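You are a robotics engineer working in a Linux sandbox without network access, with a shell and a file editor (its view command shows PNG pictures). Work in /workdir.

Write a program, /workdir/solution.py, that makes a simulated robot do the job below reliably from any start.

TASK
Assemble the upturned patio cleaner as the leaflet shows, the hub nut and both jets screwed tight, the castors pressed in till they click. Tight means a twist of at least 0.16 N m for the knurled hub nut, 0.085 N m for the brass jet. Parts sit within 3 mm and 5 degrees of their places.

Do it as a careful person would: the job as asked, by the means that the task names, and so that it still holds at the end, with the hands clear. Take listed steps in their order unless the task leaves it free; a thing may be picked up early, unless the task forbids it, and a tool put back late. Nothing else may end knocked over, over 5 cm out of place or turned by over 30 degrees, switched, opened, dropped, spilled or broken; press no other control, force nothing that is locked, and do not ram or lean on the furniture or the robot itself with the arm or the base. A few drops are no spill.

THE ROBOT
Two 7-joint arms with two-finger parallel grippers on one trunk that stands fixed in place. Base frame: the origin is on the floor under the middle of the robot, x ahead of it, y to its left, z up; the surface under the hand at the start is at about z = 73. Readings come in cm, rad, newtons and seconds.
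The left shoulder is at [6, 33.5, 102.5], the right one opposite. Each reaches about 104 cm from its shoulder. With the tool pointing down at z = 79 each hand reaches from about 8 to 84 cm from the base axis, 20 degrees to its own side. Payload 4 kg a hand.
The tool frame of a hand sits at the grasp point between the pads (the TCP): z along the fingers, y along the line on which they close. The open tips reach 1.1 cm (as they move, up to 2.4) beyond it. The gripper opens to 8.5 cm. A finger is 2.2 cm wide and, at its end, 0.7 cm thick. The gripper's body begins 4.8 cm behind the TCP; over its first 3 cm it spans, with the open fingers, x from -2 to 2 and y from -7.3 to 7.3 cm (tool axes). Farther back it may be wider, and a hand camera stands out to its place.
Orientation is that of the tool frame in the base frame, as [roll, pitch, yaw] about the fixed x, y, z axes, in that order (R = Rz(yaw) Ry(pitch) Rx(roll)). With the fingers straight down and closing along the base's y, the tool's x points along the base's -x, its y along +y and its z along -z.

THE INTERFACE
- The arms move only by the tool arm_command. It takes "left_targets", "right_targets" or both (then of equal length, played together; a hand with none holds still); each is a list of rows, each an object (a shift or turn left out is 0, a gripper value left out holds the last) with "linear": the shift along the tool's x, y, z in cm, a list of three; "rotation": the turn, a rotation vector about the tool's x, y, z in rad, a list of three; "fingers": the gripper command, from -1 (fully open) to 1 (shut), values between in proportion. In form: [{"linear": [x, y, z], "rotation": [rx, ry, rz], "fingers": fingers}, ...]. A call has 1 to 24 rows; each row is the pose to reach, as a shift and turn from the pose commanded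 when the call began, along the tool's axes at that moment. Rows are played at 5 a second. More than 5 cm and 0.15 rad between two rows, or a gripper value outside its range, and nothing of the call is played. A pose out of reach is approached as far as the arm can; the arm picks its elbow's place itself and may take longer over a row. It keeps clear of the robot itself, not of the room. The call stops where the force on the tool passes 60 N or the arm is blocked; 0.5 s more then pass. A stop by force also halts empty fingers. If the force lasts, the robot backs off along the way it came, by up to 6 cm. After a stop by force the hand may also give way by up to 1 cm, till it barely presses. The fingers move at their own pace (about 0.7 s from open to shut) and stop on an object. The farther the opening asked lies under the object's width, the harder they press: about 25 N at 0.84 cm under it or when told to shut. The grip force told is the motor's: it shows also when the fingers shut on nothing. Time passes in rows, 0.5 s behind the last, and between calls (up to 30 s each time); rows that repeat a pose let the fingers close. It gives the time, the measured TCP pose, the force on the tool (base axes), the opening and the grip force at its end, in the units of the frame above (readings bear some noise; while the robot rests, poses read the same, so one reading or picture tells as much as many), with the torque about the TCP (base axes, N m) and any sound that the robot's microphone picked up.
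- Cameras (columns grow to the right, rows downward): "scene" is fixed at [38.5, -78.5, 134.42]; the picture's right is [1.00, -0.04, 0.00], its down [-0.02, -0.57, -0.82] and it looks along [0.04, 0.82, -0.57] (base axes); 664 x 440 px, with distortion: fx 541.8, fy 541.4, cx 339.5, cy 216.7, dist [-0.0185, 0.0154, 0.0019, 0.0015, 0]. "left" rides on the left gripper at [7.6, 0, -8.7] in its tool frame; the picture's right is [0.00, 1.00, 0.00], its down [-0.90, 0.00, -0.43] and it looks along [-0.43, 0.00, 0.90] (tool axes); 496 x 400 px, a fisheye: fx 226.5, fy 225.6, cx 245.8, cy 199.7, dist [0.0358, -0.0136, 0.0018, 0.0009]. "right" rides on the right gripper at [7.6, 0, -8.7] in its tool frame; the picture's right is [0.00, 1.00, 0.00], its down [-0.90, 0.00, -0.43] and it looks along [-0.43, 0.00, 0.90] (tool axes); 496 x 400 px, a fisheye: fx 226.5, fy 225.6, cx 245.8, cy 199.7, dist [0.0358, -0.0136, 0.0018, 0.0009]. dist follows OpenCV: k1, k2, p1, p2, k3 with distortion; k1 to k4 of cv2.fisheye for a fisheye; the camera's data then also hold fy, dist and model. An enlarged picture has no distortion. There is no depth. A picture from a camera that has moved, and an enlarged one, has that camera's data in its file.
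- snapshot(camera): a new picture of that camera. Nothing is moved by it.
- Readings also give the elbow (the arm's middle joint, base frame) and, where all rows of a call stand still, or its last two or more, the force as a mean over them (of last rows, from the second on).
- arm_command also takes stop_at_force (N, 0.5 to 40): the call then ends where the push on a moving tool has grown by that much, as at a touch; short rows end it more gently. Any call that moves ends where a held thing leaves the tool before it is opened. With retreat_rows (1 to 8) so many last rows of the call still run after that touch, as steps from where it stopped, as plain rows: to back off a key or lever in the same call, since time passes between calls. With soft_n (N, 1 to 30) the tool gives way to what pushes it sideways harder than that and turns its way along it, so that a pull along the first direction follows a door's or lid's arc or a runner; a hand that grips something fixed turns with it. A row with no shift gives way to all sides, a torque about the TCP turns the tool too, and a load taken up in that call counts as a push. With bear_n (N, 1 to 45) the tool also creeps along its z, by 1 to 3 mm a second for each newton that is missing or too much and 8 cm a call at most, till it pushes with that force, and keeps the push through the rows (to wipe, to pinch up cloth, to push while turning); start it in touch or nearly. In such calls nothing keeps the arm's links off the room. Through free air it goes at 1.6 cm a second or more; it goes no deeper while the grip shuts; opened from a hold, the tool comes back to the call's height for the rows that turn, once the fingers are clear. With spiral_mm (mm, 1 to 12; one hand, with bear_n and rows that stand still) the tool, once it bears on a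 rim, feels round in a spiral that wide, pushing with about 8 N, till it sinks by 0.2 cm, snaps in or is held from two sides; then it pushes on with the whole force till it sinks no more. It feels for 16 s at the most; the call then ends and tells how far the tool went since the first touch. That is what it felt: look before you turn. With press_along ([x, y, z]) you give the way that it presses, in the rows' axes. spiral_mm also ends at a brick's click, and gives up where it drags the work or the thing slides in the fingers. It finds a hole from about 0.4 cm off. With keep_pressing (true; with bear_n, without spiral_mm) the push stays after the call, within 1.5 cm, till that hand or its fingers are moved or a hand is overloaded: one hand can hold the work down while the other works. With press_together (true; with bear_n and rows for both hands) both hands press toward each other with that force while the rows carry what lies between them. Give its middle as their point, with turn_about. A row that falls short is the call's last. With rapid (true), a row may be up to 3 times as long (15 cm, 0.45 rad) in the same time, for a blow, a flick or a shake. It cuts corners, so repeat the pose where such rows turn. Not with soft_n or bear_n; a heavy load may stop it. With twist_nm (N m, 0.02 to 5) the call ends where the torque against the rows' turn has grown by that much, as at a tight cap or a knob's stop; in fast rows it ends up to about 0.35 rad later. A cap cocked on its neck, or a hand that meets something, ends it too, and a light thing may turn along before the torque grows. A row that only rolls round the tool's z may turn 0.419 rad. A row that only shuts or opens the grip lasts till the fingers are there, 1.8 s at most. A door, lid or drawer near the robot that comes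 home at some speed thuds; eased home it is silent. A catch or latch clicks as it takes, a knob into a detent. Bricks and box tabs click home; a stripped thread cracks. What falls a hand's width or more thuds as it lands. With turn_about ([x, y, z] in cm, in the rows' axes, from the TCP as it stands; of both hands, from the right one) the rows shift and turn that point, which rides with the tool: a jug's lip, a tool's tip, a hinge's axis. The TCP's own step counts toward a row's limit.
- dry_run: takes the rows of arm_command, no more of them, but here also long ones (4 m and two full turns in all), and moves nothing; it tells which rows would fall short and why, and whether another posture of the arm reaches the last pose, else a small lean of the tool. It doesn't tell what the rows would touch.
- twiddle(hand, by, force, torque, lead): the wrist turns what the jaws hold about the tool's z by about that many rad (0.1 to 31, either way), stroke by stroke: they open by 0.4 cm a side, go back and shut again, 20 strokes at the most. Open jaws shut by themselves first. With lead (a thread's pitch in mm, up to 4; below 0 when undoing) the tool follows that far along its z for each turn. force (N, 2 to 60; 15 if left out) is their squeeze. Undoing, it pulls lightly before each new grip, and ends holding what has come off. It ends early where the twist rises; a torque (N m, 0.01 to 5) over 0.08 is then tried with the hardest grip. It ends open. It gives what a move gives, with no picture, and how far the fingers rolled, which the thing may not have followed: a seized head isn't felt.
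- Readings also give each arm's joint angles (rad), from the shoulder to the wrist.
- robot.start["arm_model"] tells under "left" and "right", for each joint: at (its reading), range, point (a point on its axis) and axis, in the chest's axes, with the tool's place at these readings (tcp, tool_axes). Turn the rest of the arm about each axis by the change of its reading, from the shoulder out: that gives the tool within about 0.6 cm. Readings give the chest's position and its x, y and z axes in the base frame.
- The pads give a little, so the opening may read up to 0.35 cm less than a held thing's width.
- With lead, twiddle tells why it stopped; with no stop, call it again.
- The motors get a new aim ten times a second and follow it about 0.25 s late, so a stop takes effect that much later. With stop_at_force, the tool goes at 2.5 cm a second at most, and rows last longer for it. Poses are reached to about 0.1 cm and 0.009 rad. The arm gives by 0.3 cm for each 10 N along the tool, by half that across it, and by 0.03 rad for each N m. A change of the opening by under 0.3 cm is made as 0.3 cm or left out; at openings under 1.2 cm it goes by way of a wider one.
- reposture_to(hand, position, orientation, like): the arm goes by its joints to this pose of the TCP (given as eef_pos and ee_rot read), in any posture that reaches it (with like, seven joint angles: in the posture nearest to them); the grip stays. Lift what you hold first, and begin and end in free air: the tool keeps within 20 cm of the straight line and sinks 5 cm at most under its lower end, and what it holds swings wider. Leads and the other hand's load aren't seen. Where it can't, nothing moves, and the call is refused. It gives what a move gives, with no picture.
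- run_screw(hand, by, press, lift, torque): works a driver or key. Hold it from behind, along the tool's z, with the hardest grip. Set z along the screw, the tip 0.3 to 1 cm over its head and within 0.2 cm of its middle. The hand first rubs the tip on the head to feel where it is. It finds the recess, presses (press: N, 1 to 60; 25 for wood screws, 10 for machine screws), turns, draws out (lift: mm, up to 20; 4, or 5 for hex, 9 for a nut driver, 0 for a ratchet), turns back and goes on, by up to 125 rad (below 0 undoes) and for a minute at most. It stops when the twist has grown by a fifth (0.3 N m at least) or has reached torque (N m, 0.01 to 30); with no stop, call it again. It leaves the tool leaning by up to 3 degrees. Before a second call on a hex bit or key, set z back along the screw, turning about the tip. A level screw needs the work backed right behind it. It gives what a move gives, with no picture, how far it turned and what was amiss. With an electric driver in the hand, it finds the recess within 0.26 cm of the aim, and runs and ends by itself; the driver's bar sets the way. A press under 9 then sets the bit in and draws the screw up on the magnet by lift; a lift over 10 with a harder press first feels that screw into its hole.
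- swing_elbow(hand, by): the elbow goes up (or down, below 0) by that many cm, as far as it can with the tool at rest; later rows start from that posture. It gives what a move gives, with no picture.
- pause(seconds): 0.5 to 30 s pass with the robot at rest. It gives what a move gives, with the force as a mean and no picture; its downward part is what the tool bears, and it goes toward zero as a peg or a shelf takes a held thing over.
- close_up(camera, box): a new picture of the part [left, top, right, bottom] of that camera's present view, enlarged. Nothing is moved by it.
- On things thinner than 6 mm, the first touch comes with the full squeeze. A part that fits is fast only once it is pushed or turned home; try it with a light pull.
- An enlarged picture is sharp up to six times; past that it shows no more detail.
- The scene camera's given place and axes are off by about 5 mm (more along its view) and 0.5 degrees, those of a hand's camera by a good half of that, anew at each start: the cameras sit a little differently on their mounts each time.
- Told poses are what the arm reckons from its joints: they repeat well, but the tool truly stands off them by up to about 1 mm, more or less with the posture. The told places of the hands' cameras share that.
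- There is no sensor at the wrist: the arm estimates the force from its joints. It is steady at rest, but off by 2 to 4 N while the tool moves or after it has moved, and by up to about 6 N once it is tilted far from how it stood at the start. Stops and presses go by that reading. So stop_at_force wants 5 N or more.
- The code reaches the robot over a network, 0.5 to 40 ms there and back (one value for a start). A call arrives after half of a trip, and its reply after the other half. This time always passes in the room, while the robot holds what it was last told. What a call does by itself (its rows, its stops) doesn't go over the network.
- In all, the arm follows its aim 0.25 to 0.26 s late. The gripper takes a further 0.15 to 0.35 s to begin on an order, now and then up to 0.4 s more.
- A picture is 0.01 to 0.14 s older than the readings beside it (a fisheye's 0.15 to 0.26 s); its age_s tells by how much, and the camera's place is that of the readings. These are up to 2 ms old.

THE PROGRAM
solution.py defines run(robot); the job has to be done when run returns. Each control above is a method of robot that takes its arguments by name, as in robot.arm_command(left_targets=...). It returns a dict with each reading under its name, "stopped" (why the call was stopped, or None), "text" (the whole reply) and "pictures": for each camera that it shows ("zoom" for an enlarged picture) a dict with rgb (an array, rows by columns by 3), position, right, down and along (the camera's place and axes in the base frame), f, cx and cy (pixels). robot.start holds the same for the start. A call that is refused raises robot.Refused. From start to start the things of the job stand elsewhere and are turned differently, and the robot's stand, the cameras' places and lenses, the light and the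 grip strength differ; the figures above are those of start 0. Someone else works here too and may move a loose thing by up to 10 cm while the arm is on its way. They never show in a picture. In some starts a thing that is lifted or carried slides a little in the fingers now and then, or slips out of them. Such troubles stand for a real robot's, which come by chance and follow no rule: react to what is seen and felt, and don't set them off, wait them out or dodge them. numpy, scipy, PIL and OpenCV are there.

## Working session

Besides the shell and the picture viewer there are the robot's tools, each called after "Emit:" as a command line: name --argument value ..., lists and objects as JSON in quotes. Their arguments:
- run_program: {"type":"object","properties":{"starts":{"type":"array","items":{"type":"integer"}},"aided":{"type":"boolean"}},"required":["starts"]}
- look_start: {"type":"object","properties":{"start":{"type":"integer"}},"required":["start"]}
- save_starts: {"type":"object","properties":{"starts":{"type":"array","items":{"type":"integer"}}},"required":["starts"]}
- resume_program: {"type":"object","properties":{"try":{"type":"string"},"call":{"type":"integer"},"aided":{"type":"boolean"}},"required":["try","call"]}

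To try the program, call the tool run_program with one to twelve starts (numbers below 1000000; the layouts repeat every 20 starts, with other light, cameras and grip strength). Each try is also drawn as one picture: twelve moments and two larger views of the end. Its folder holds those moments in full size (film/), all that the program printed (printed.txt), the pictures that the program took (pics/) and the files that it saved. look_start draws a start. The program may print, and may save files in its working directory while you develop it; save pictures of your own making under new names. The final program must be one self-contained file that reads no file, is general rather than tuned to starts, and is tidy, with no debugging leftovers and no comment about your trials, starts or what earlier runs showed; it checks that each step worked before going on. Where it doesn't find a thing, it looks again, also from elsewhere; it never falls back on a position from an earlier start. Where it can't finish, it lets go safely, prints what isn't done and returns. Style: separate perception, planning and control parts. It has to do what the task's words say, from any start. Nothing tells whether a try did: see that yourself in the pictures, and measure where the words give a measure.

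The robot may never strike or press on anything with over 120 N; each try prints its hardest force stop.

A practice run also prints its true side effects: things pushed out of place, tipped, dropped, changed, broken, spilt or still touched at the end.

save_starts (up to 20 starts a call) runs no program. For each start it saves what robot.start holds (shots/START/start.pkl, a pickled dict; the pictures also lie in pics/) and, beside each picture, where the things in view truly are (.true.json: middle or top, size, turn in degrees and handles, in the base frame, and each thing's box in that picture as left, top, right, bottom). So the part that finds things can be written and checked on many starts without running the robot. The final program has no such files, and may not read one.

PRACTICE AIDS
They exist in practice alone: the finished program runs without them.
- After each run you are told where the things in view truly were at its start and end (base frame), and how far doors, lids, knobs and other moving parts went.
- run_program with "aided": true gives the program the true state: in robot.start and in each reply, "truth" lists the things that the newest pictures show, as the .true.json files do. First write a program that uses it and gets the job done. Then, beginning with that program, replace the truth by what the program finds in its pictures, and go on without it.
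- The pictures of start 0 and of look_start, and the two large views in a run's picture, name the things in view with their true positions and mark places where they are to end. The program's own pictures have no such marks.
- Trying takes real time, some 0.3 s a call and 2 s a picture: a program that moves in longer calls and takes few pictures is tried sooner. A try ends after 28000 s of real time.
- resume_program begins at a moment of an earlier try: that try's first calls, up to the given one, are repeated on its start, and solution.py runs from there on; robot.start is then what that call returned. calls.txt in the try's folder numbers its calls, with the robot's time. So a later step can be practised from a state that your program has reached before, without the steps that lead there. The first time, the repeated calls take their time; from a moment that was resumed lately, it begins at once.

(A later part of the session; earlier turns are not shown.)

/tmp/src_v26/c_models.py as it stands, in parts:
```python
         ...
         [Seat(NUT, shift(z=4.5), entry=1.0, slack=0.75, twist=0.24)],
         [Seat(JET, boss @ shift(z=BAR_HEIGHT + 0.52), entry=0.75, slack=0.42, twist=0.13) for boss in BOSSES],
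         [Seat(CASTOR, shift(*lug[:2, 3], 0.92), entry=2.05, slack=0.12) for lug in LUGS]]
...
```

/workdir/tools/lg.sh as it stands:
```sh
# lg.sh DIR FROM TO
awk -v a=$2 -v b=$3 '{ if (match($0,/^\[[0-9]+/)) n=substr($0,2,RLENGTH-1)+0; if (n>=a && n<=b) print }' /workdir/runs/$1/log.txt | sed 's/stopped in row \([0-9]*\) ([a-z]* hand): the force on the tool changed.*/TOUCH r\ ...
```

Emit:
resume_program --try "042_start124" --call 553 --aided true

```text
start 124: the program ran to its end; ended at 1175 s after 72 calls; force stops 0; side effects: none; picture: runs/045_start124/film.png
truly, at the start (base frame, cm): patio cleaner deck middle [43.7, 8.4, 75.9], turned -90.0 degrees; ball bearing middle [35.4, 34.2, 73.6], turned -16.0 degrees; seal collar middle [40.5, 28.5, 73.4], turned 24.0 degrees; spray bar middle [27.9, 28.7, 73.6], turned -97.0 degrees; knurled hub nut middle [54.9, 34.0, 73.7], turned 27.0 degrees; castor middle [28.7, -8.4, 74.0], turned 135.0 degrees; castor middle [23.5, 5.6, 74.0], turned 126.0 degrees; castor middle [25.1, 14.1, 74.0], turned -141.0 degrees; castor middle [51.4, -6.5, 76.2], turned -67.0 degrees; brass jet middle [24.7, -1.8, 73.8], turned -9.0 degrees; brass jet middle [58.6, 5.1, 73.8], turned 33.0 degrees; grease tin middle [48.5, 42.3, 73.8], turned -75.0 degrees; brown mailer right inner wall middle [33.7, 43.7, 73.1], turned to -0.0 degrees (shut 90.0, open 0.0); brown mailer right lid wing middle [48.4, 51.8, 73.1], turned to 0.0 degrees (shut 90.0, open 0.0); brown mailer right back ear middle [41.0, 51.0, 73.1], turned to 0.0 degrees (shut 90.0, open 0.0); brown mailer right wall top middle [33.7, 46.7, 73.1], turned to -0.0 degrees (shut 90.0, open 0.0)
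truly, at the end (base frame, cm): patio cleaner deck middle [43.6, 8.5, 75.9], turned -90.0 degrees; ball bearing middle [43.6, 8.5, 74.8], turned -15.0 degrees; seal collar middle [43.6, 8.6, 75.9], turned 10.0 degrees; spray bar middle [43.6, 8.5, 76.9], turned -91.0 degrees; knurled hub nut middle [43.6, 8.5, 78.3], turned -19.0 degrees; castor middle [28.7, -8.4, 74.0], turned 135.0 degrees; castor middle [23.5, 5.6, 74.0], turned 126.0 degrees; castor middle [25.1, 14.1, 74.0], turned -141.0 degrees; castor middle [51.4, -6.5, 76.2], turned -67.0 degrees; brass jet middle [43.5, 0.7, 77.9], turned -120.0 degrees; brass jet middle [43.7, 16.3, 77.9], turned -151.0 degrees; grease tin middle [48.5, 42.3, 73.8], turned -75.0 degrees; brown mailer right outer wall middle [33.7, 49.8, 73.1], turned to -0.0 degrees (shut 90.0, open 0.0); brown mailer right wall top middle [33.7, 46.7, 73.1], turned to -0.0 degrees (shut 90.0, open 0.0); brown mailer right inner wall middle [33.7, 43.7, 73.1], turned to -0.0 degrees (shut 90.0, open 0.0); brown mailer right front ear middle [26.4, 51.0, 73.1], turned to -0.0 degrees (shut 90.0, open 0.0)
truly, parts that move: brown mailer right inner wall turns from 90 (shut) to 0 (open) degrees: -0 at the start, -0 to -0 on the way, -0 at the end; brown mailer right lid wing turns from 90 (shut) to 0 (open) degrees: 0 at the start, 0 to 0 on the way, 0 at the end; brown mailer right back ear turns from 90 (shut) to 0 (open) degrees: 0 at the start, 0 to 0 on the way, 0 at the end; brown mailer right wall top turns from 90 (shut) to 0 (open) degrees: -0 at the start, -0 to -0 on the way, -0 at the end; brown mailer right outer wall turns from 90 (shut) to 0 (open) degrees: -0 at the start, -0 to -0 on the way, -0 at the end; brown mailer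 right front ear turns from 90 (shut) to 0 (open) degrees: -0 at the start, -0 to -0 on the way, -0 at the end
```

```bash
cd /workdir && grep -E "swung|stance|release|TRUE brass|\*\*\*" runs/044_start130/log.txt runs/045_start124/log.txt -h | cut -c1-150
```

```text
[288 682s c7]    TRUE brass jet [44.3 -5.3 73.8] 104.0 tilt 90
[288 682s c7]    TRUE brass jet [47.8  0.6 77.7] -16.0 tilt 2
[304 713s c9]    TRUE brass jet [ 43.9 -16.1  73.8] -150.0 tilt 90
[336 763s c13]    TRUE brass jet [47.8  0.6 78.2] -15.0 tilt 2
[353 779s c16]  release [-0.05 -0.05  0.29] F [-0.1, -2.1, -0.9]
[354 780s c16]    TRUE brass jet [48.2 16.3 78.3] 148.0 tilt 0
[358 783s c17]  stance brass jet [-0.04 -0.    0.49] lean 0.014 yaw 59 s0.83
[365 791s c17]  stance brass jet [-0.04 -0.01  0.57] lean 0.019 yaw 60 s0.86
[374 901s c17]    TRUE brass jet [48.3 16.3 77.9] 150.0 tilt 0
[375 912s c17]    TRUE brass jet [47.5  0.7 77.9] -18.0 tilt 0
[380 916s c18]  stance brass jet [ 0.02 -0.    0.21] lean 0.016 yaw 60 s0.83
[388 927s c19]    TRUE brass jet [47.9 16.3 77.9] 150.0 tilt 0
[394 931s c19] *** Fitted: brass jet
[554 987s c0]    TRUE brass jet [43.4  0.7 77.7] -121.0 tilt 2
[554 987s c0]    TRUE brass jet [58.9  2.1 73.8] 0.0 tilt 90
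[579 1025s c2]    TRUE brass jet [44.1  0.8 77.7] -116.0 tilt 2
[580 1027s c2]    TRUE brass jet [44.1  0.8 78.2] -116.0 tilt 2
[582 1028s c3]  swung True | deck s0.83 [-0.11  0.01 -0.01 -0.  ] play 3.0
[597 1041s c4]  swung False | deck s0.87 [ 0.04  0.01  0.02 -0.  ] play 2.5
[597 1041s c4]  release [ 0.07 -0.03  0.4 ] F [1.0, 3.5, 3.7]
[598 1043s c4]    TRUE brass jet [43.1 16.4 78.3] -147.0 tilt 0
[602 1045s c4]  stance brass jet [-0.02 -0.    0.58] lean 0.019 yaw 59 s0.89
[610 1058s c5]  stance brass jet [ 0.02 -0.01  0.48] lean 0.004 yaw 59 s0.76
[619 1160s c5]    TRUE brass jet [43.8  0.8 77.9] -118.0 tilt 0
[619 1160s c5]    TRUE brass jet [43.4 16.4 77.9] -148.0 tilt 0
[625 1174s c6]  stance brass jet [-0.04  0.    0.16] lean 0.010 yaw -1 s0.85
[625 1174s c6] *** Fitted: brass jet
```

```bash
cd /workdir && sed -i 's/entry=0.75, slack=0.42/entry=1.1, slack=0.42/' src/c_models.py && grep -n "entry" src/*.py | cut -c1-150; sh tools/build.sh; python3 tools/lint.py | head -5; cp -r src /tmp/src_v27
```

```text
src/c_models.py:169:    The part may first touch when it is entry above it, and rests slack above it until it is fastened.
src/c_models.py:174:    entry: float
src/c_models.py:186:STEPS = [[Seat(BEARING, shift(z=1.2), entry=4.3)],
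src/c_models.py:187:         [Seat(COLLAR, shift(z=2.48), entry=3.0)],
src/c_models.py:188:         [Seat(BAR, shift(z=BAR_HEIGHT), entry=2.2)],
src/c_models.py:189:         [Seat(NUT, shift(z=4.5), entry=1.0, slack=0.75, twist=0.24)],
src/c_models.py:190:         [Seat(JET, boss @ shift(z=BAR_HEIGHT + 0.52), entry=1.1, slack=0.42, twist=0.13) for boss in BOSSES],
src/c_models.py:191:         [Seat(CASTOR, shift(*lug[:2, 3], 0.92), entry=2.05, slack=0.12) for lug in LUGS]]
src/e_perception.py:192:    on_axis = np.outer(span(-0.2, seat.entry + 0.3, 0.05), UP)
src/i_task.py:338:            self.travel(arm, raised(aimed, goal.seat.entry + 2.0 if near else TABLE + HOVER - goal.pose[2, 3]))
src/i_task.py:359:            arm.reach(raised(home, seat.entry + 0.35), 1.0)
2725 solution.py
unused arg edges eye
unused arg edges eye
['# Geometry', '# Solids', "# What the things look like (cm; z runs up from each part's lowest face as it is fitted)", '# Perception: matching shapes to pictures', '# Perception: finding the things', '# Planning', '# Control', '# The job', '    # Getting about', '    # Looking', '    # Handling', '    # The steps']
```

Emit:
run_program --starts '[132,133,134,135,136,137,138,139,144,150]' --aided true

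```text
start 132: the program ran to its end; ended at 1584 s after 1071 calls; force stops 0; side effects: pc jet1 on the floor; picture: runs/046_start132/film.png
truly, at the start (base frame, cm): patio cleaner deck middle [44.4, 3.6, 75.9], turned 178.0 degrees; ball bearing middle [61.5, -4.3, 73.6], turned 102.0 degrees; seal collar middle [63.1, 21.1, 73.4], turned -22.0 degrees; spray bar middle [48.1, 21.1, 73.6], turned -13.0 degrees; knurled hub nut middle [59.2, 5.5, 73.7], turned -101.0 degrees; castor middle [31.1, -20.4, 74.0], turned 28.0 degrees; castor middle [46.1, -14.2, 74.0], turned 60.0 degrees; castor middle [40.5, -25.3, 74.0], turned -72.0 degrees; castor middle [52.8, -22.5, 74.0], turned -131.0 degrees; brass jet middle [59.6, -17.3, 73.8], turned 57.0 degrees; brass jet middle [28.8, -8.0, 73.8], turned 133.0 degrees; cup seal middle [49.8, -33.8, 73.4], turned -90.0 degrees; hollow dowel middle [56.5, -34.0, 73.6], turned -90.0 degrees; cup seal middle [42.9, -34.1, 73.4], turned -90.0 degrees; cup seal middle [36.8, -33.6, 73.4], turned -90.0 degrees; seal retainer middle [49.7, -40.4, 73.5], turned -90.0 degrees
truly, at the end (base frame, cm): patio cleaner deck middle [44.5, 3.5, 75.9], turned 178.0 degrees; ball bearing middle [44.5, 3.6, 74.8], turned 128.0 degrees; seal collar middle [44.5, 3.6, 75.9], turned -52.0 degrees; spray bar middle [44.5, 3.5, 76.9], turned -4.0 degrees; knurled hub nut middle [44.5, 3.5, 78.3], turned -87.0 degrees; castor middle [31.1, -20.4, 74.0], turned 28.0 degrees; castor middle [46.1, -14.2, 74.0], turned 60.0 degrees; castor middle [40.5, -25.3, 74.0], turned -72.0 degrees; castor middle [52.8, -22.5, 74.0], turned -131.0 degrees; brass jet middle [52.3, 3.0, 77.7], turned 99.0 degrees; brass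 jet middle [-1.9, 27.1, 0.8], turned -115.0 degrees; alloy pump head middle [36.0, -57.0, 75.5], turned -90.0 degrees; brown mailer front wall middle [31.3, 51.5, 73.1], turned to 0.0 degrees (shut 90.0, open 0.0); brown mailer middle [38.7, 51.5, 73.1], turned -90.0 degrees; brown mailer right front ear middle [31.4, 41.0, 73.1], turned to -0.0 degrees (shut 90.0, open 0.0); seal retainer middle [36.5, -40.2, 73.5], turned -90.0 degrees
truly, parts that move: brown mailer right inner wall turns from 90 (shut) to 0 (open) degrees: -0 at the start, -0 to -0 on the way, -0 at the end; brown mailer right wall top turns from 90 (shut) to 0 (open) degrees: -0 at the start, -0 to -0 on the way, -0 at the end; brown mailer right outer wall turns from 90 (shut) to 0 (open) degrees: -0 at the start, -0 to -0 on the way, -0 at the end; brown mailer right front ear turns from 90 (shut) to 0 (open) degrees: -0 at the start, -0 to -0 on the way, -0 at the end; brown mailer right lid wing turns from 90 (shut) to 0 (open) degrees: 0 at the start, 0 to 0 on the way, 0 at the end; brown mailer right back ear turns from 90 (shut) to 0 (open) degrees: 0 at the start, 0 to 0 on the way, 0 at the end; brown mailer front wall turns from 90 (shut) to 0 (open) degrees: 0 at the start, 0 to 0 on the way, 0 at the end; brown mailer left front ear turns from 90 (shut) to 0 (open) degrees: -0 at the start, -0 to -0 on the way, -0 at the end
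[175] Setback: the hub nut left the fingers
[413] Setback: the brass jet left the fingers
[479] Setback: no brass jet is to be seen
[1071] Not done: brass jet, castor, castor, castor, castor

start 133: the program ran to its end; ended at 1591 s after 1016 calls; force stops 0; side effects: pc jet1 on the floor; picture: runs/046_start133/film.png
truly, at the start (base frame, cm): patio cleaner deck middle [48.8, 7.4, 75.9], turned -90.0 degrees; ball bearing middle [53.4, 26.2, 73.6], turned -31.0 degrees; seal collar middle [32.2, 6.8, 73.4], turned 167.0 degrees; spray bar middle [44.5, 34.9, 73.6], turned 11.0 degrees; knurled hub nut middle [32.3, 15.8, 73.7], turned -124.0 degrees; castor middle [35.5, 26.5, 74.0], turned 61.0 degrees; castor middle [31.2, -0.8, 74.0], turned 99.0 degrees; castor middle [57.5, -12.0, 74.0], turned -108.0 degrees; castor middle [32.1, -12.5, 74.0], turned -20.0 degrees; brass jet middle [51.1, -15.8, 73.8], turned -28.0 degrees; brass jet middle [38.2, -13.6, 73.8], turned -88.0 degrees; cup seal middle [49.8, -23.8, 73.4], turned -90.0 degrees; cup seal middle [42.9, -24.1, 73.4], turned -90.0 degrees; hollow dowel middle [56.5, -24.0, 73.6], turned -90.0 degrees; seal retainer middle [49.7, -30.4, 73.5], turned -90.0 degrees; seal retainer middle [43.1, -30.7, 73.5], turned -90.0 degrees
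truly, at the end (base frame, cm): patio cleaner deck middle [48.1, 7.0, 75.9], turned -91.0 degrees; ball bearing middle [48.2, 7.0, 74.8], turned -58.0 degrees; seal collar middle [48.1, 7.0, 75.9], turned -164.0 degrees; spray bar middle [48.1, 7.0, 76.9], turned -95.0 degrees; knurled hub nut middle [48.1, 7.0, 78.3], turned -122.0 degrees; castor middle [35.5, 26.5, 74.0], turned 61.0 degrees; castor middle [31.2, -0.8, 74.0], turned 99.0 degrees; castor middle [57.5, -12.0, 74.0], turned -108.0 degrees; castor middle [32.1, -12.5, 74.0], turned -20.0 degrees; brass jet middle [48.8, 14.8, 77.7], turned 160.0 degrees; brass jet middle [-93.0, -9.4, 0.8], turned -12.0 degrees; alloy pump head middle [36.0, -47.0, 75.5], turned -90.0 degrees; brown mailer right front ear middle [31.4, 51.0, 73.1], turned to -0.0 degrees (shut 90.0, open 0.0); brown mailer right outer wall middle [38.7, 49.9, 73.1], turned to -0.0 degrees (shut 90.0, open 0.0); brown mailer right wall top middle [38.7, 46.7, 73.1], turned to -0.0 degrees (shut 90.0, open 0.0); brown mailer right inner wall middle [38.7, 43.7, 73.1], turned to -0.0 degrees (shut 90.0, open 0.0)
truly, parts that move: brown mailer right inner wall turns from 90 (shut) to 0 (open) degrees: -0 at the start, -0 to -0 on the way, -0 at the end; brown mailer right wall top turns from 90 (shut) to 0 (open) degrees: -0 at the start, -0 to -0 on the way, -0 at the end; brown mailer right front ear turns from 90 (shut) to 0 (open) degrees: -0 at the start, -0 to -0 on the way, -0 at the end; brown mailer right outer wall turns from 90 (shut) to 0 (open) degrees: -0 at the start, -0 to -0 on the way, -0 at the end; brown mailer right back ear turns from 90 (shut) to 0 (open) degrees: 0 at the start, 0 to 0 on the way, 0 at the end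; brown mailer right lid wing turns from 90 (shut) to 0 (open) degrees: 0 at the start, 0 to 0 on the way, 0 at the end; brown mailer front wall turns from 90 (shut) to 0 (open) degrees: 0 at the start, 0 to 0 on the way, 0 at the end
[126] Setback: the blue collar doesn't go onto its seat
[353] Setback: the brass jet left the fingers
[421] Setback: no brass jet is to be seen
[1016] Not done: brass jet, castor, castor, castor, castor

start 134: the program ran to its end; ended at 1703 s after 982 calls; force stops 0; side effects: none; picture: runs/046_start134/film.png
truly, at the start (base frame, cm): patio cleaner deck middle [48.0, 8.5, 75.9], turned -90.0 degrees; ball bearing middle [58.0, 25.9, 73.6], turned 81.0 degrees; seal collar middle [50.6, 25.6, 73.4], turned -77.0 degrees; spray bar middle [42.6, 32.7, 73.6], turned 173.0 degrees; knurled hub nut middle [29.3, 15.5, 73.7], turned 125.0 degrees; castor middle [63.9, -7.3, 74.0], turned -91.0 degrees; castor middle [32.3, -17.4, 74.0], turned -113.0 degrees; castor middle [30.4, -2.0, 74.0], turned 61.0 degrees; castor middle [64.1, 7.2, 74.0], turned -176.0 degrees; brass jet middle [51.9, -14.1, 73.8], turned -150.0 degrees; brass jet middle [39.9, -14.1, 73.8], turned 61.0 degrees; cup seal middle [42.9, -24.1, 73.4], turned -90.0 degrees; grease tin middle [53.5, 42.3, 73.8], turned -75.0 degrees; cup seal middle [49.8, -23.8, 73.4], turned -90.0 degrees; cup seal middle [36.8, -23.6, 73.4], turned -90.0 degrees; brown mailer right inner wall middle [38.7, 43.7, 73.1], turned to -0.0 degrees (shut 90.0, open 0.0)
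truly, at the end (base frame, cm): patio cleaner deck middle [47.7, 8.3, 75.9], turned -91.0 degrees; ball bearing middle [47.7, 8.3, 74.8], turned 54.0 degrees; seal collar middle [47.7, 8.3, 75.9], turned -93.0 degrees; spray bar middle [47.7, 8.3, 76.9], turned 88.0 degrees; knurled hub nut middle [47.7, 8.3, 78.3], turned 105.0 degrees; castor middle [57.4, -2.4, 76.9], turned -91.0 degrees; castor middle [38.1, 17.9, 76.9], turned -92.0 degrees; castor middle [37.7, -1.9, 76.9], turned -78.0 degrees; castor middle [57.9, 17.4, 76.9], turned -92.0 degrees; brass jet middle [47.5, 0.5, 77.9], turned 147.0 degrees; brass jet middle [48.0, 16.1, 77.9], turned 179.0 degrees; alloy pump head middle [36.0, -47.0, 75.5], turned -90.0 degrees; brown mailer right front ear middle [31.4, 51.0, 73.1], turned to -0.0 degrees (shut 90.0, open 0.0); brown mailer right outer wall middle [38.7, 49.9, 73.1], turned to -0.0 degrees (shut 90.0, open 0.0); brown mailer right wall top middle [38.7, 46.7, 73.1], turned to -0.0 degrees (shut 90.0, open 0.0); brown mailer right inner wall middle [38.7, 43.7, 73.1], turned to -0.0 degrees (shut 90.0, open 0.0)
truly, parts that move: brown mailer right inner wall turns from 90 (shut) to 0 (open) degrees: -0 at the start, -0 to -0 on the way, -0 at the end; brown mailer right wall top turns from 90 (shut) to 0 (open) degrees: -0 at the start, -0 to -0 on the way, -0 at the end; brown mailer right outer wall turns from 90 (shut) to 0 (open) degrees: -0 at the start, -0 to -0 on the way, -0 at the end; brown mailer right front ear turns from 90 (shut) to 0 (open) degrees: -0 at the start, -0 to -0 on the way, -0 at the end; brown mailer right back ear turns from 90 (shut) to 0 (open) degrees: 0 at the start, 0 to 0 on the way, 0 at the end; brown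 mailer right lid wing turns from 90 (shut) to 0 (open) degrees: 0 at the start, 0 to 0 on the way, 0 at the end; brown mailer front wall turns from 90 (shut) to 0 (open) degrees: 0 at the start, 0 to 0 on the way, 0 at the end
[328] Setback: the brass jet doesn't sit right
[383] Setback: no brass jet is to be seen
[450] Setback: the brass jet isn't where it was seen
[982] The patio cleaner is assembled.

start 135: the program ran to its end; ended at 1504 s after 817 calls; force stops 0; side effects: none; picture: runs/046_start135/film.png
truly, at the start (base frame, cm): patio cleaner deck middle [47.6, -2.1, 75.9], turned -93.0 degrees; ball bearing middle [54.0, 14.3, 73.6], turned -115.0 degrees; seal collar middle [42.0, 24.7, 73.4], turned 145.0 degrees; spray bar middle [29.1, 16.2, 73.6], turned -100.0 degrees; knurled hub nut middle [62.8, 10.7, 73.7], turned -110.0 degrees; castor middle [42.1, 17.2, 74.0], turned -131.0 degrees; castor middle [29.7, -3.7, 74.0], turned 96.0 degrees; castor middle [30.6, -24.5, 74.0], turned 1.0 degrees; castor middle [52.5, -26.7, 74.0], turned -98.0 degrees; brass jet middle [64.1, -18.2, 73.8], turned -3.0 degrees; brass jet middle [63.7, -1.2, 73.8], turned -146.0 degrees; grease tin middle [53.5, 32.3, 73.8], turned -75.0 degrees; brown mailer right inner wall middle [38.7, 33.7, 73.1], turned to -0.0 degrees (shut 90.0, open 0.0); cup seal middle [42.9, -34.1, 73.4], turned -90.0 degrees; cup seal middle [36.8, -33.6, 73.4], turned -90.0 degrees; brown mailer right wall top middle [38.7, 36.7, 73.1], turned to -0.0 degrees (shut 90.0, open 0.0)
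truly, at the end (base frame, cm): patio cleaner deck middle [47.3, -3.1, 75.9], turned -92.0 degrees; ball bearing middle [47.3, -3.0, 74.8], turned -107.0 degrees; seal collar middle [47.3, -3.0, 75.9], turned 130.0 degrees; spray bar middle [47.3, -3.1, 76.9], turned -92.0 degrees; knurled hub nut middle [47.3, -3.1, 78.3], turned -113.0 degrees; castor middle [37.8, 6.6, 76.9], turned -92.0 degrees; castor middle [37.0, -13.2, 76.9], turned -92.0 degrees; castor middle [56.8, -14.0, 76.9], turned -92.0 degrees; castor middle [57.6, 5.8, 76.9], turned -92.0 degrees; brass jet middle [47.0, -10.9, 77.9], turned 130.0 degrees; brass jet middle [47.6, 4.7, 77.9], turned 30.0 degrees; alloy pump head middle [36.0, -57.0, 75.5], turned -90.0 degrees; brown mailer front wall middle [31.3, 51.5, 73.1], turned to 0.0 degrees (shut 90.0, open 0.0); brown mailer middle [38.7, 51.5, 73.1], turned -90.0 degrees; brown mailer right front ear middle [31.4, 41.0, 73.1], turned to -0.0 degrees (shut 90.0, open 0.0); seal retainer middle [36.5, -40.2, 73.5], turned -90.0 degrees
truly, parts that move: brown mailer right inner wall turns from 90 (shut) to 0 (open) degrees: -0 at the start, -0 to -0 on the way, -0 at the end; brown mailer right wall top turns from 90 (shut) to 0 (open) degrees: -0 at the start, -0 to -0 on the way, -0 at the end; brown mailer right outer wall turns from 90 (shut) to 0 (open) degrees: -0 at the start, -0 to -0 on the way, -0 at the end; brown mailer right front ear turns from 90 (shut) to 0 (open) degrees: -0 at the start, -0 to -0 on the way, -0 at the end; brown mailer right lid wing turns from 90 (shut) to 0 (open) degrees: 0 at the start, 0 to 0 on the way, 0 at the end; brown mailer right back ear turns from 90 (shut) to 0 (open) degrees: 0 at the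 start, 0 to 0 on the way, 0 at the end; brown mailer front wall turns from 90 (shut) to 0 (open) degrees: 0 at the start, 0 to 0 on the way, 0 at the end; brown mailer left front ear turns from 90 (shut) to 0 (open) degrees: -0 at the start, -0 to -0 on the way, -0 at the end
[246] Setback: the brass jet left the fingers
[817] The patio cleaner is assembled.

start 136: the program ran to its end; ended at 1671 s after 924 calls; force stops 0; side effects: none; picture: runs/046_start136/film.png
truly, at the start (base frame, cm): patio cleaner deck middle [53.0, 3.5, 75.9], turned -90.0 degrees; ball bearing middle [59.6, 19.0, 73.6], turned 82.0 degrees; seal collar middle [34.1, -2.4, 73.4], turned -94.0 degrees; spray bar middle [35.7, 21.7, 73.6], turned 101.0 degrees; knurled hub nut middle [60.4, 24.1, 73.7], turned -22.0 degrees; castor middle [64.8, -12.4, 74.0], turned -26.0 degrees; castor middle [55.9, -21.5, 74.0], turned -31.0 degrees; castor middle [45.9, -20.1, 74.0], turned -26.0 degrees; castor middle [68.0, 13.9, 74.0], turned -122.0 degrees; brass jet middle [38.1, -19.2, 73.8], turned -134.0 degrees; brass jet middle [67.3, -3.4, 73.8], turned 116.0 degrees; cup seal middle [47.9, -29.1, 73.4], turned -90.0 degrees; cup seal middle [54.8, -28.8, 73.4], turned -90.0 degrees; cup seal middle [41.8, -28.6, 73.4], turned -90.0 degrees; hollow dowel middle [61.5, -29.0, 73.6], turned -90.0 degrees; seal retainer middle [48.1, -35.7, 73.5], turned -90.0 degrees
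truly, at the end (base frame, cm): patio cleaner deck middle [52.7, 2.8, 75.9], turned -89.0 degrees; ball bearing middle [52.7, 2.8, 74.8], turned 67.0 degrees; seal collar middle [52.7, 2.8, 75.9], turned -113.0 degrees; spray bar middle [52.7, 2.8, 76.9], turned 91.0 degrees; knurled hub nut middle [52.7, 2.8, 78.3], turned -33.0 degrees; castor middle [43.0, -7.8, 76.9], turned -89.0 degrees; castor middle [62.8, -7.5, 76.9], turned -89.0 degrees; castor middle [42.7, 12.0, 76.9], turned -89.0 degrees; castor middle [62.5, 12.3, 76.9], turned -89.0 degrees; brass jet middle [52.9, -5.0, 77.9], turned 0.0 degrees; brass jet middle [52.6, 10.6, 77.9], turned 134.0 degrees; alloy pump head middle [41.0, -52.0, 75.5], turned -90.0 degrees; brown mailer right front ear middle [36.4, 46.0, 73.1], turned to -0.0 degrees (shut 90.0, open 0.0); brown mailer front wall middle [36.3, 56.5, 73.1], turned to 0.0 degrees (shut 90.0, open 0.0); brown mailer right outer wall middle [43.7, 44.8, 73.1], turned to -0.0 degrees (shut 90.0, open 0.0); brown mailer middle [43.7, 56.5, 73.1], turned -90.0 degrees
truly, parts that move: brown mailer right inner wall turns from 90 (shut) to 0 (open) degrees: -0 at the start, -0 to -0 on the way, -0 at the end; brown mailer right wall top turns from 90 (shut) to 0 (open) degrees: -0 at the start, -0 to -0 on the way, -0 at the end; brown mailer right outer wall turns from 90 (shut) to 0 (open) degrees: -0 at the start, -0 to -0 on the way, -0 at the end; brown mailer right front ear turns from 90 (shut) to 0 (open) degrees: -0 at the start, -0 to -0 on the way, -0 at the end; brown mailer right back ear turns from 90 (shut) to 0 (open) degrees: 0 at the start, 0 to 0 on the way, 0 at the end; brown mailer front wall turns from 90 (shut) to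 0 (open) degrees: 0 at the start, 0 to 0 on the way, 0 at the end; brown mailer right lid wing turns from 90 (shut) to 0 (open) degrees: 0 at the start, 0 to 0 on the way, 0 at the end
[94] Setback: the ball bearing left the fingers
[599] Setback: the right hand fell short
[667] Setback: the castor left the fingers
[924] The patio cleaner is assembled.

start 137: the program ran to its end; ended at 1438 s after 755 calls; force stops 0; side effects: none; picture: runs/046_start137/film.png
truly, at the start (base frame, cm): patio cleaner deck middle [45.7, -2.7, 75.9], turned 17.0 degrees; ball bearing middle [46.5, 21.3, 73.6], turned -34.0 degrees; seal collar middle [54.4, 17.2, 73.4], turned 75.0 degrees; spray bar middle [32.5, 25.8, 73.6], turned -1.0 degrees; knurled hub nut middle [35.8, 17.9, 73.7], turned 77.0 degrees; castor middle [59.4, -27.4, 74.0], turned -94.0 degrees; castor middle [27.0, -4.1, 74.0], turned -20.0 degrees; castor middle [24.9, 11.6, 74.0], turned -87.0 degrees; castor middle [40.6, -26.6, 74.0], turned 22.0 degrees; brass jet middle [30.4, -26.3, 73.8], turned 116.0 degrees; brass jet middle [26.2, -15.8, 73.8], turned -28.0 degrees; grease tin middle [48.5, 32.3, 73.8], turned -75.0 degrees; leaflet middle [73.3, 6.2, 86.3], turned -92.0 degrees; brown mailer right inner wall middle [33.7, 33.7, 73.1], turned to -0.0 degrees (shut 90.0, open 0.0); brown mailer right lid wing middle [48.4, 41.8, 73.1], turned to 0.0 degrees (shut 90.0, open 0.0); brown mailer right back ear middle [41.0, 41.0, 73.1], turned to 0.0 degrees (shut 90.0, open 0.0)
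truly, at the end (base frame, cm): patio cleaner deck middle [45.8, -2.6, 75.9], turned 17.0 degrees; ball bearing middle [45.8, -2.6, 74.8], turned -45.0 degrees; seal collar middle [45.8, -2.6, 75.9], turned 54.0 degrees; spray bar middle [45.8, -2.6, 76.9], turned 17.0 degrees; knurled hub nut middle [45.8, -2.6, 78.3], turned 56.0 degrees; castor middle [51.8, 9.6, 76.9], turned -163.0 degrees; castor middle [57.6, -9.3, 76.9], turned -162.0 degrees; castor middle [32.9, 3.7, 76.9], turned -164.0 degrees; castor middle [38.7, -15.2, 76.9], turned -163.0 degrees; brass jet middle [38.3, -4.9, 77.9], turned -72.0 degrees; brass jet middle [53.3, -0.3, 77.9], turned 122.0 degrees; alloy pump head middle [31.0, -57.0, 75.5], turned -90.0 degrees; brown mailer middle [33.7, 51.5, 73.1], turned -90.0 degrees; brown mailer front wall middle [26.3, 51.5, 73.1], turned to 0.0 degrees (shut 90.0, open 0.0); seal retainer middle [31.5, -40.2, 73.5], turned -90.0 degrees; brown mailer back wall middle [41.1, 51.5, 73.1], turned to -0.0 degrees (shut 90.0, open 0.0)
truly, parts that move: brown mailer right inner wall turns from 90 (shut) to 0 (open) degrees: -0 at the start, -0 to -0 on the way, -0 at the end; brown mailer right lid wing turns from 90 (shut) to 0 (open) degrees: 0 at the start, 0 to 0 on the way, 0 at the end; brown mailer right back ear turns from 90 (shut) to 0 (open) degrees: 0 at the start, 0 to 0 on the way, 0 at the end; brown mailer right wall top turns from 90 (shut) to 0 (open) degrees: -0 at the start, -0 to -0 on the way, -0 at the end; brown mailer right outer wall turns from 90 (shut) to 0 (open) degrees: -0 at the start, -0 to -0 on the way, -0 at the end; brown mailer right front ear turns from 90 (shut) to 0 (open) degrees: -0 at the start, -0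 to -0 on the way, -0 at the end; brown mailer front wall turns from 90 (shut) to 0 (open) degrees: 0 at the start, 0 to 0 on the way, 0 at the end; brown mailer back wall turns from 90 (shut) to 0 (open) degrees: -0 at the start, -0 to -0 on the way, -0 at the end
[110] Setback: the fingers missed the blue collar
[755] The patio cleaner is assembled.

start 138: the program ran to its end; ended at 1360 s after 712 calls; force stops 0; side effects: none; picture: runs/046_start138/film.png
truly, at the start (base frame, cm): patio cleaner deck middle [56.6, 6.0, 75.9], turned -94.0 degrees; ball bearing middle [36.7, 10.8, 73.6], turned -19.0 degrees; seal collar middle [61.4, 22.5, 73.4], turned 98.0 degrees; spray bar middle [38.4, 24.2, 73.6], turned -107.0 degrees; knurled hub nut middle [55.2, 23.6, 73.7], turned 37.0 degrees; castor middle [61.2, -22.6, 74.0], turned -67.0 degrees; castor middle [65.2, -12.2, 74.0], turned 82.0 degrees; castor middle [34.9, 1.1, 74.0], turned -170.0 degrees; castor middle [36.6, -8.3, 74.0], turned 141.0 degrees; brass jet middle [53.1, -22.9, 73.8], turned 35.0 degrees; brass jet middle [43.9, -20.5, 73.8], turned -56.0 degrees; cup seal middle [41.8, -28.6, 73.4], turned -90.0 degrees; cup seal middle [47.9, -29.1, 73.4], turned -90.0 degrees; cup seal middle [54.8, -28.8, 73.4], turned -90.0 degrees; brown mailer right inner wall middle [43.7, 38.7, 73.1], turned to -0.0 degrees (shut 90.0, open 0.0); seal retainer middle [41.5, -35.2, 73.5], turned -90.0 degrees
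truly, at the end (base frame, cm): patio cleaner deck middle [56.6, 6.1, 75.9], turned -93.0 degrees; ball bearing middle [56.6, 6.1, 74.8], turned -40.0 degrees; seal collar middle [56.6, 6.0, 75.9], turned 88.0 degrees; spray bar middle [56.6, 6.1, 76.9], turned -94.0 degrees; knurled hub nut middle [56.6, 6.1, 78.3], turned 25.0 degrees; castor middle [46.1, -3.8, 76.9], turned -94.0 degrees; castor middle [67.0, 14.8, 76.9], turned -94.0 degrees; castor middle [65.9, -5.0, 76.9], turned -93.0 degrees; castor middle [47.3, 15.9, 76.9], turned -93.0 degrees; brass jet middle [57.2, 13.9, 77.9], turned -168.0 degrees; brass jet middle [56.1, -1.7, 77.9], turned -36.0 degrees; alloy pump head middle [41.0, -52.0, 75.5], turned -90.0 degrees; brown mailer right front ear middle [36.4, 46.0, 73.1], turned to -0.0 degrees (shut 90.0, open 0.0); brown mailer front wall middle [36.3, 56.5, 73.1], turned to 0.0 degrees (shut 90.0, open 0.0); brown mailer right outer wall middle [43.7, 44.9, 73.1], turned to -0.0 degrees (shut 90.0, open 0.0); brown mailer middle [43.7, 56.5, 73.1], turned -90.0 degrees
truly, parts that move: brown mailer right inner wall turns from 90 (shut) to 0 (open) degrees: -0 at the start, -0 to -0 on the way, -0 at the end; brown mailer right wall top turns from 90 (shut) to 0 (open) degrees: -0 at the start, -0 to -0 on the way, -0 at the end; brown mailer right front ear turns from 90 (shut) to 0 (open) degrees: -0 at the start, -0 to -0 on the way, -0 at the end; brown mailer right outer wall turns from 90 (shut) to 0 (open) degrees: -0 at the start, -0 to -0 on the way, -0 at the end; brown mailer right back ear turns from 90 (shut) to 0 (open) degrees: 0 at the start, 0 to 0 on the way, 0 at the end; brown mailer front wall turns from 90 (shut) to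 0 (open) degrees: 0 at the start, 0 to 0 on the way, 0 at the end; brown mailer right lid wing turns from 90 (shut) to 0 (open) degrees: 0 at the start, 0 to 0 on the way, 0 at the end
[712] The patio cleaner is assembled.

start 139: the program ran to its end; ended at 1431 s after 764 calls; force stops 0; side effects: none; picture: runs/046_start139/film.png
truly, at the start (base frame, cm): patio cleaner deck middle [43.0, -1.5, 75.9], turned -90.0 degrees; ball bearing middle [53.8, 14.1, 73.6], turned -119.0 degrees; seal collar middle [23.9, -0.1, 73.4], turned 172.0 degrees; spray bar middle [29.7, 19.7, 73.6], turned 54.0 degrees; knurled hub nut middle [47.8, 21.6, 73.7], turned 106.0 degrees; castor middle [33.1, -25.0, 74.0], turned 153.0 degrees; castor middle [25.1, -10.5, 74.0], turned -114.0 degrees; castor middle [43.8, -27.4, 74.0], turned 153.0 degrees; castor middle [58.7, -13.0, 74.0], turned -113.0 degrees; brass jet middle [23.7, -21.9, 73.8], turned 130.0 degrees; brass jet middle [26.6, 8.6, 73.8], turned 158.0 degrees; grease tin middle [48.5, 32.3, 73.8], turned -75.0 degrees; brown mailer right inner wall middle [33.7, 33.7, 73.1], turned to -0.0 degrees (shut 90.0, open 0.0); brown mailer right lid wing middle [48.4, 41.8, 73.1], turned to 0.0 degrees (shut 90.0, open 0.0); cup seal middle [44.8, -33.8, 73.4], turned -90.0 degrees; cup seal middle [37.9, -34.1, 73.4], turned -90.0 degrees
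truly, at the end (base frame, cm): patio cleaner deck middle [42.9, -1.6, 75.9], turned -91.0 degrees; ball bearing middle [43.0, -1.6, 74.8], turned -137.0 degrees; seal collar middle [43.0, -1.6, 75.9], turned -172.0 degrees; spray bar middle [43.0, -1.6, 76.9], turned 89.0 degrees; knurled hub nut middle [42.9, -1.6, 78.3], turned 95.0 degrees; castor middle [53.0, 7.6, 76.9], turned -90.0 degrees; castor middle [33.2, 7.8, 76.9], turned -90.0 degrees; castor middle [52.7, -12.2, 76.9], turned -92.0 degrees; castor middle [32.9, -12.0, 76.9], turned -91.0 degrees; brass jet middle [43.1, 6.2, 77.9], turned -136.0 degrees; brass jet middle [42.9, -9.4, 77.9], turned -1.0 degrees; alloy pump head middle [31.0, -57.0, 75.5], turned -90.0 degrees; brown mailer middle [33.7, 51.5, 73.1], turned -90.0 degrees; brown mailer front wall middle [26.3, 51.5, 73.1], turned to 0.0 degrees (shut 90.0, open 0.0); seal retainer middle [31.5, -40.2, 73.5], turned -90.0 degrees; brown mailer back wall middle [41.1, 51.5, 73.1], turned to -0.0 degrees (shut 90.0, open 0.0)
truly, parts that move: brown mailer right inner wall turns from 90 (shut) to 0 (open) degrees: -0 at the start, -0 to -0 on the way, -0 at the end; brown mailer right lid wing turns from 90 (shut) to 0 (open) degrees: 0 at the start, 0 to 0 on the way, 0 at the end; brown mailer right wall top turns from 90 (shut) to 0 (open) degrees: -0 at the start, -0 to -0 on the way, -0 at the end; brown mailer right outer wall turns from 90 (shut) to 0 (open) degrees: -0 at the start, -0 to -0 on the way, -0 at the end; brown mailer right front ear turns from 90 (shut) to 0 (open) degrees: -0 at the start, -0 to -0 on the way, -0 at the end; brown mailer right back ear turns from 90 (shut) to 0 (open) degrees: 0 at the start,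 0 to 0 on the way, 0 at the end; brown mailer front wall turns from 90 (shut) to 0 (open) degrees: 0 at the start, 0 to 0 on the way, 0 at the end; brown mailer back wall turns from 90 (shut) to 0 (open) degrees: -0 at the start, -0 to -0 on the way, -0 at the end
[81] Setback: the ball bearing left the fingers
[764] The patio cleaner is assembled.

start 144: the program ran to its end; ended at 1545 s after 801 calls; force stops 0; side effects: none; picture: runs/046_start144/film.png
truly, at the start (base frame, cm): patio cleaner deck middle [43.7, 8.4, 75.9], turned -90.0 degrees; ball bearing middle [35.4, 34.2, 73.6], turned -16.0 degrees; seal collar middle [40.5, 28.5, 73.4], turned 24.0 degrees; spray bar middle [27.9, 28.7, 73.6], turned -97.0 degrees; knurled hub nut middle [54.9, 34.0, 73.7], turned 27.0 degrees; castor middle [28.7, -8.4, 74.0], turned 135.0 degrees; castor middle [23.5, 5.6, 74.0], turned 126.0 degrees; castor middle [25.1, 14.1, 74.0], turned -141.0 degrees; castor middle [51.4, -6.5, 76.2], turned -67.0 degrees; brass jet middle [24.7, -1.8, 73.8], turned -9.0 degrees; brass jet middle [58.6, 5.1, 73.8], turned 33.0 degrees; leaflet middle [73.7, 1.4, 86.3], turned -87.0 degrees; hollow dowel middle [51.5, -24.0, 73.6], turned -90.0 degrees; cup seal middle [44.8, -23.8, 73.4], turned -90.0 degrees; grease tin middle [48.5, 42.3, 73.8], turned -75.0 degrees; hollow dowel middle [51.5, -30.5, 73.6], turned -90.0 degrees
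truly, at the end (base frame, cm): patio cleaner deck middle [43.8, 8.5, 75.9], turned -90.0 degrees; ball bearing middle [43.8, 8.4, 74.8], turned -82.0 degrees; seal collar middle [43.8, 8.5, 75.9], turned -5.0 degrees; spray bar middle [43.8, 8.5, 76.9], turned -89.0 degrees; knurled hub nut middle [43.8, 8.5, 78.3], turned -1.0 degrees; castor middle [33.9, 17.7, 76.9], turned -89.0 degrees; castor middle [53.8, -2.0, 76.9], turned -88.0 degrees; castor middle [53.6, 17.8, 76.9], turned -92.0 degrees; castor middle [34.0, -2.1, 76.9], turned -89.0 degrees; brass jet middle [43.9, 0.7, 77.9], turned -46.0 degrees; brass jet middle [43.8, 16.3, 77.9], turned 160.0 degrees; alloy pump head middle [31.0, -47.0, 75.5], turned -90.0 degrees; brown mailer right outer wall middle [33.7, 49.8, 73.1], turned to -0.0 degrees (shut 90.0, open 0.0); brown mailer right wall top middle [33.7, 46.7, 73.1], turned to -0.0 degrees (shut 90.0, open 0.0); brown mailer right front ear middle [26.4, 51.0, 73.1], turned to -0.0 degrees (shut 90.0, open 0.0); brown mailer right inner wall middle [33.7, 43.7, 73.1], turned to -0.0 degrees (shut 90.0, open 0.0)
truly, parts that move: brown mailer right inner wall turns from 90 (shut) to 0 (open) degrees: -0 at the start, -0 to -0 on the way, -0 at the end; brown mailer right wall top turns from 90 (shut) to 0 (open) degrees: -0 at the start, -0 to -0 on the way, -0 at the end; brown mailer right outer wall turns from 90 (shut) to 0 (open) degrees: -0 at the start, -0 to -0 on the way, -0 at the end; brown mailer right front ear turns from 90 (shut) to 0 (open) degrees: -0 at the start, -0 to -0 on the way, -0 at the end; brown mailer right lid wing turns from 90 (shut) to 0 (open) degrees: 0 at the start, 0 to 0 on the way, 0 at the end; brown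 mailer right back ear turns from 90 (shut) to 0 (open) degrees: 0 at the start, 0 to 0 on the way, 0 at the end
[79] Setback: the ball bearing left the fingers
[801] The patio cleaner is assembled.

start 150: the program ran to its end; ended at 2966 s after 1972 calls; force stops 0; side effects: pc castor2 on the floor; picture: runs/046_start150/film.png
truly, at the start (base frame, cm): patio cleaner deck middle [48.0, 8.5, 75.9], turned -90.0 degrees; ball bearing middle [53.3, 29.1, 73.6], turned 139.0 degrees; seal collar middle [29.0, 11.8, 73.4], turned 55.0 degrees; spray bar middle [39.8, 32.3, 73.6], turned -24.0 degrees; knurled hub nut middle [31.8, 4.9, 73.7], turned -57.0 degrees; castor middle [63.1, 12.3, 74.0], turned 86.0 degrees; castor middle [40.8, 23.2, 74.0], turned -2.0 degrees; castor middle [31.6, 18.5, 74.0], turned 113.0 degrees; castor middle [58.2, -17.6, 74.0], turned -117.0 degrees; brass jet middle [44.3, -5.3, 73.8], turned 104.0 degrees; brass jet middle [63.3, -2.1, 73.8], turned -115.0 degrees; grease tin middle [53.5, 42.3, 73.8], turned -75.0 degrees; cup seal middle [42.9, -24.1, 73.4], turned -90.0 degrees; cup seal middle [49.8, -23.8, 73.4], turned -90.0 degrees; cup seal middle [36.8, -23.6, 73.4], turned -90.0 degrees; brown mailer right inner wall middle [38.7, 43.7, 73.1], turned to -0.0 degrees (shut 90.0, open 0.0)
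truly, at the end (base frame, cm): patio cleaner deck middle [48.1, 9.2, 75.9], turned -90.0 degrees; ball bearing middle [48.1, 9.2, 74.8], turned 121.0 degrees; seal collar middle [48.2, 9.2, 75.9], turned 40.0 degrees; spray bar middle [48.1, 9.2, 76.9], turned -90.0 degrees; knurled hub nut middle [48.1, 9.2, 78.3], turned -36.0 degrees; castor middle [58.1, -1.2, 76.9], turned -89.0 degrees; castor middle [38.3, -1.4, 76.9], turned -91.0 degrees; castor middle [27.4, 31.3, 1.0], turned 91.0 degrees; castor middle [58.0, 18.6, 76.9], turned -89.0 degrees; brass jet middle [48.1, 17.0, 77.9], turned 157.0 degrees; brass jet middle [48.1, 1.4, 77.9], turned -1.0 degrees; alloy pump head middle [36.0, -47.0, 75.5], turned -90.0 degrees; brown mailer right front ear middle [31.4, 51.0, 73.1], turned to -0.0 degrees (shut 90.0, open 0.0); brown mailer right outer wall middle [38.7, 49.8, 73.1], turned to -0.0 degrees (shut 90.0, open 0.0); brown mailer right wall top middle [38.7, 46.7, 73.1], turned to -0.0 degrees (shut 90.0, open 0.0); brown mailer right inner wall middle [38.7, 43.7, 73.1], turned to -0.0 degrees (shut 90.0, open 0.0)
truly, parts that move: brown mailer right inner wall turns from 90 (shut) to 0 (open) degrees: -0 at the start, -0 to -0 on the way, -0 at the end; brown mailer right wall top turns from 90 (shut) to 0 (open) degrees: -0 at the start, -0 to -0 on the way, -0 at the end; brown mailer right outer wall turns from 90 (shut) to 0 (open) degrees: -0 at the start, -0 to -0 on the way, -0 at the end; brown mailer right front ear turns from 90 (shut) to 0 (open) degrees: -0 at the start, -0 to -0 on the way, -0 at the end; brown mailer right back ear turns from 90 (shut) to 0 (open) degrees: 0 at the start, 0 to 0 on the way, 0 at the end; brown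 mailer right lid wing turns from 90 (shut) to 0 (open) degrees: 0 at the start, 0 to 0 on the way, 0 at the end; brown mailer front wall turns from 90 (shut) to 0 (open) degrees: 0 at the start, 0 to 0 on the way, 0 at the end
[74] Setback: the ball bearing isn't where it was seen
[152] Setback: the ball bearing left the fingers
[584] Setback: the brass jet can't be made out in the fingers
[662] Setback: the brass jet can't be fitted as it is held
[826] Setback: the castor left the fingers
[1079] Setback: no castor is to be seen
[1192] Setback: reposture_to was refused: it found no way there; nothing moved
[1210] Setback: the castor left the fingers
[1371] Setback: no castor is to be seen
[1969] Not done: castor
```

```bash
cd /workdir; for x in 132:413 133:353; do r=046_start${x%:*}; n=${x#*:}; echo == $x; sh tools/lg.sh $r $((n-45)) $n 190 | grep -v "seat s\|twiddle\|stance\| part " | tail -9; sed -n "$((n-5)),$((n))p" runs/$r/calls.txt | tr '\n' ';'; echo; done; echo == 150; sh tools/lg.sh 046_start150 1180 1212 190 | grep -v "seat s\| part " | tail -8
```

```text
== 132:413
[374] swung False | deck s0.55 [-0.09 -0.1 0.03 -0.03] play 3.4
[374] release [-0.02 0.01 0.5 ] F [-0.7, 0.9, 3.6]
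[375] TRUE brass jet [52.4 3.4 78.1] 101.0 tilt 2
[391] TRUE brass jet [52.4 3.2 77.8] 19.0 tilt 2
[400] *** Fitted: brass jet
[400] CHOOSE brass jet [28.75 -8.04 73.8 ] right cost 3.47 w1.85 grasp 1.33 spare 1.4 pick tilt 35d camyaw 43 place tilt 55u camyaw 147 [36.82 4.04 76.85] seat
[413] TRUE brass jet [ 7.5 22.8 5.8] 36.0 tilt 58
[413] reposture_to {} [31.13, -2.17, 83.76] F [0.4, -2.1, 0.0] gap 0.0 heard: thud | stopped (right hand): the held thing left the tool; the commanded pose is now the measured one
[413] *** Setback: the brass jet left the fingers
408 826.3 s close_up;409 827.7 s arm_command;410 829.4 s arm_command;411 830.8 s arm_command;412 832.5 s arm_command;413 836.5 s reposture_to;
== 133:353
[329] TRUE ball bearing [48.3 7. 74.8] -57.0 tilt 0
[329] TRUE seal collar [48.3 7. 75.9] -163.0 tilt 0
[329] TRUE spray bar [48.3 7. 76.9] -93.0 tilt 2
[330] TRUE knurled hub nut [48.1 7. 78.3] -122.0 tilt 0
[335] *** Fitted: brass jet
[335] CHOOSE brass jet [ 38.19 -13.57 73.8 ] left cost 3.14 w1.85 grasp 1.33 spare 0.7 pick tilt 35d camyaw -177 place tilt 55u camyaw -125 [47.42 -0.8 76.76] seat
[353] TRUE brass jet [ 14.7 -30.7 34.5] -149.0 tilt 138
[353] {} [36.85, -13.63, 92.5] F [-1.9, 1.9, -0.5] gap 0.0 heard: thud | stopped in row 5 (left hand): the held thing left the tool; the commanded pose is now the measured one
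[353] *** Setback: the brass jet left the fingers
348 830.4 s close_up;349 831.8 s arm_command;350 833.7 s arm_command;351 835.2 s arm_command;352 836.9 s arm_command;353 838.4 s arm_command;
== 150
[1191] REFUSED [41.89 28.51 87.32] [-2.99 -0.95 0.37] like [ 1.81 1.04 0.93 1.68 0.68 -0.03 -1.75] from [1.414, 0.991, 0.297, 1.339, 0.635, 0.494, -0.567] [41.88, 29.16, 80.52]
[1192] REFUSED [41.89 28.51 87.32] [-2.99 -0.95 0.37] like [ 1.81 1.04 0.93 1.68 0.68 -0.03 -1.75] from [1.618, 1.018, 0.623, 1.51, 0.625, 0.22, -1.131] [42.49, 28.79, 82.25]
[1192] REFUSED [42.45 28.61 84.45] [ 2.95 -0.88 0.74] like [ 1.72 1.03 0.77 1.59 0.65 0.09 -1.44] from [1.618, 1.018, 0.623, 1.51, 0.625, 0.22, -1.131] [42.49, 28.79, 82.25]
[1192] *** Setback: reposture_to was refused: it found no way there; nothing moved
[1194] CHOOSE castor [44. 30. 74.05] right cost 2.53 w3.00 grasp 0.76 spare 1.4 pick tilt 45u camyaw 23 place tilt 47d camyaw -75 [38.23 -0.73 73.92] seat
[1210] TRUE castor [27.8 9.2 74.3] 180.0 tilt 100
[1210] reposture_to {} [40.15, -0.94, 91.52] F [1.7, -1.7, -3.6] gap 0.0 stopped (right hand): the held thing left the tool; the commanded pose is now the measured one
[1210] *** Setback: the castor left the fingers
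```

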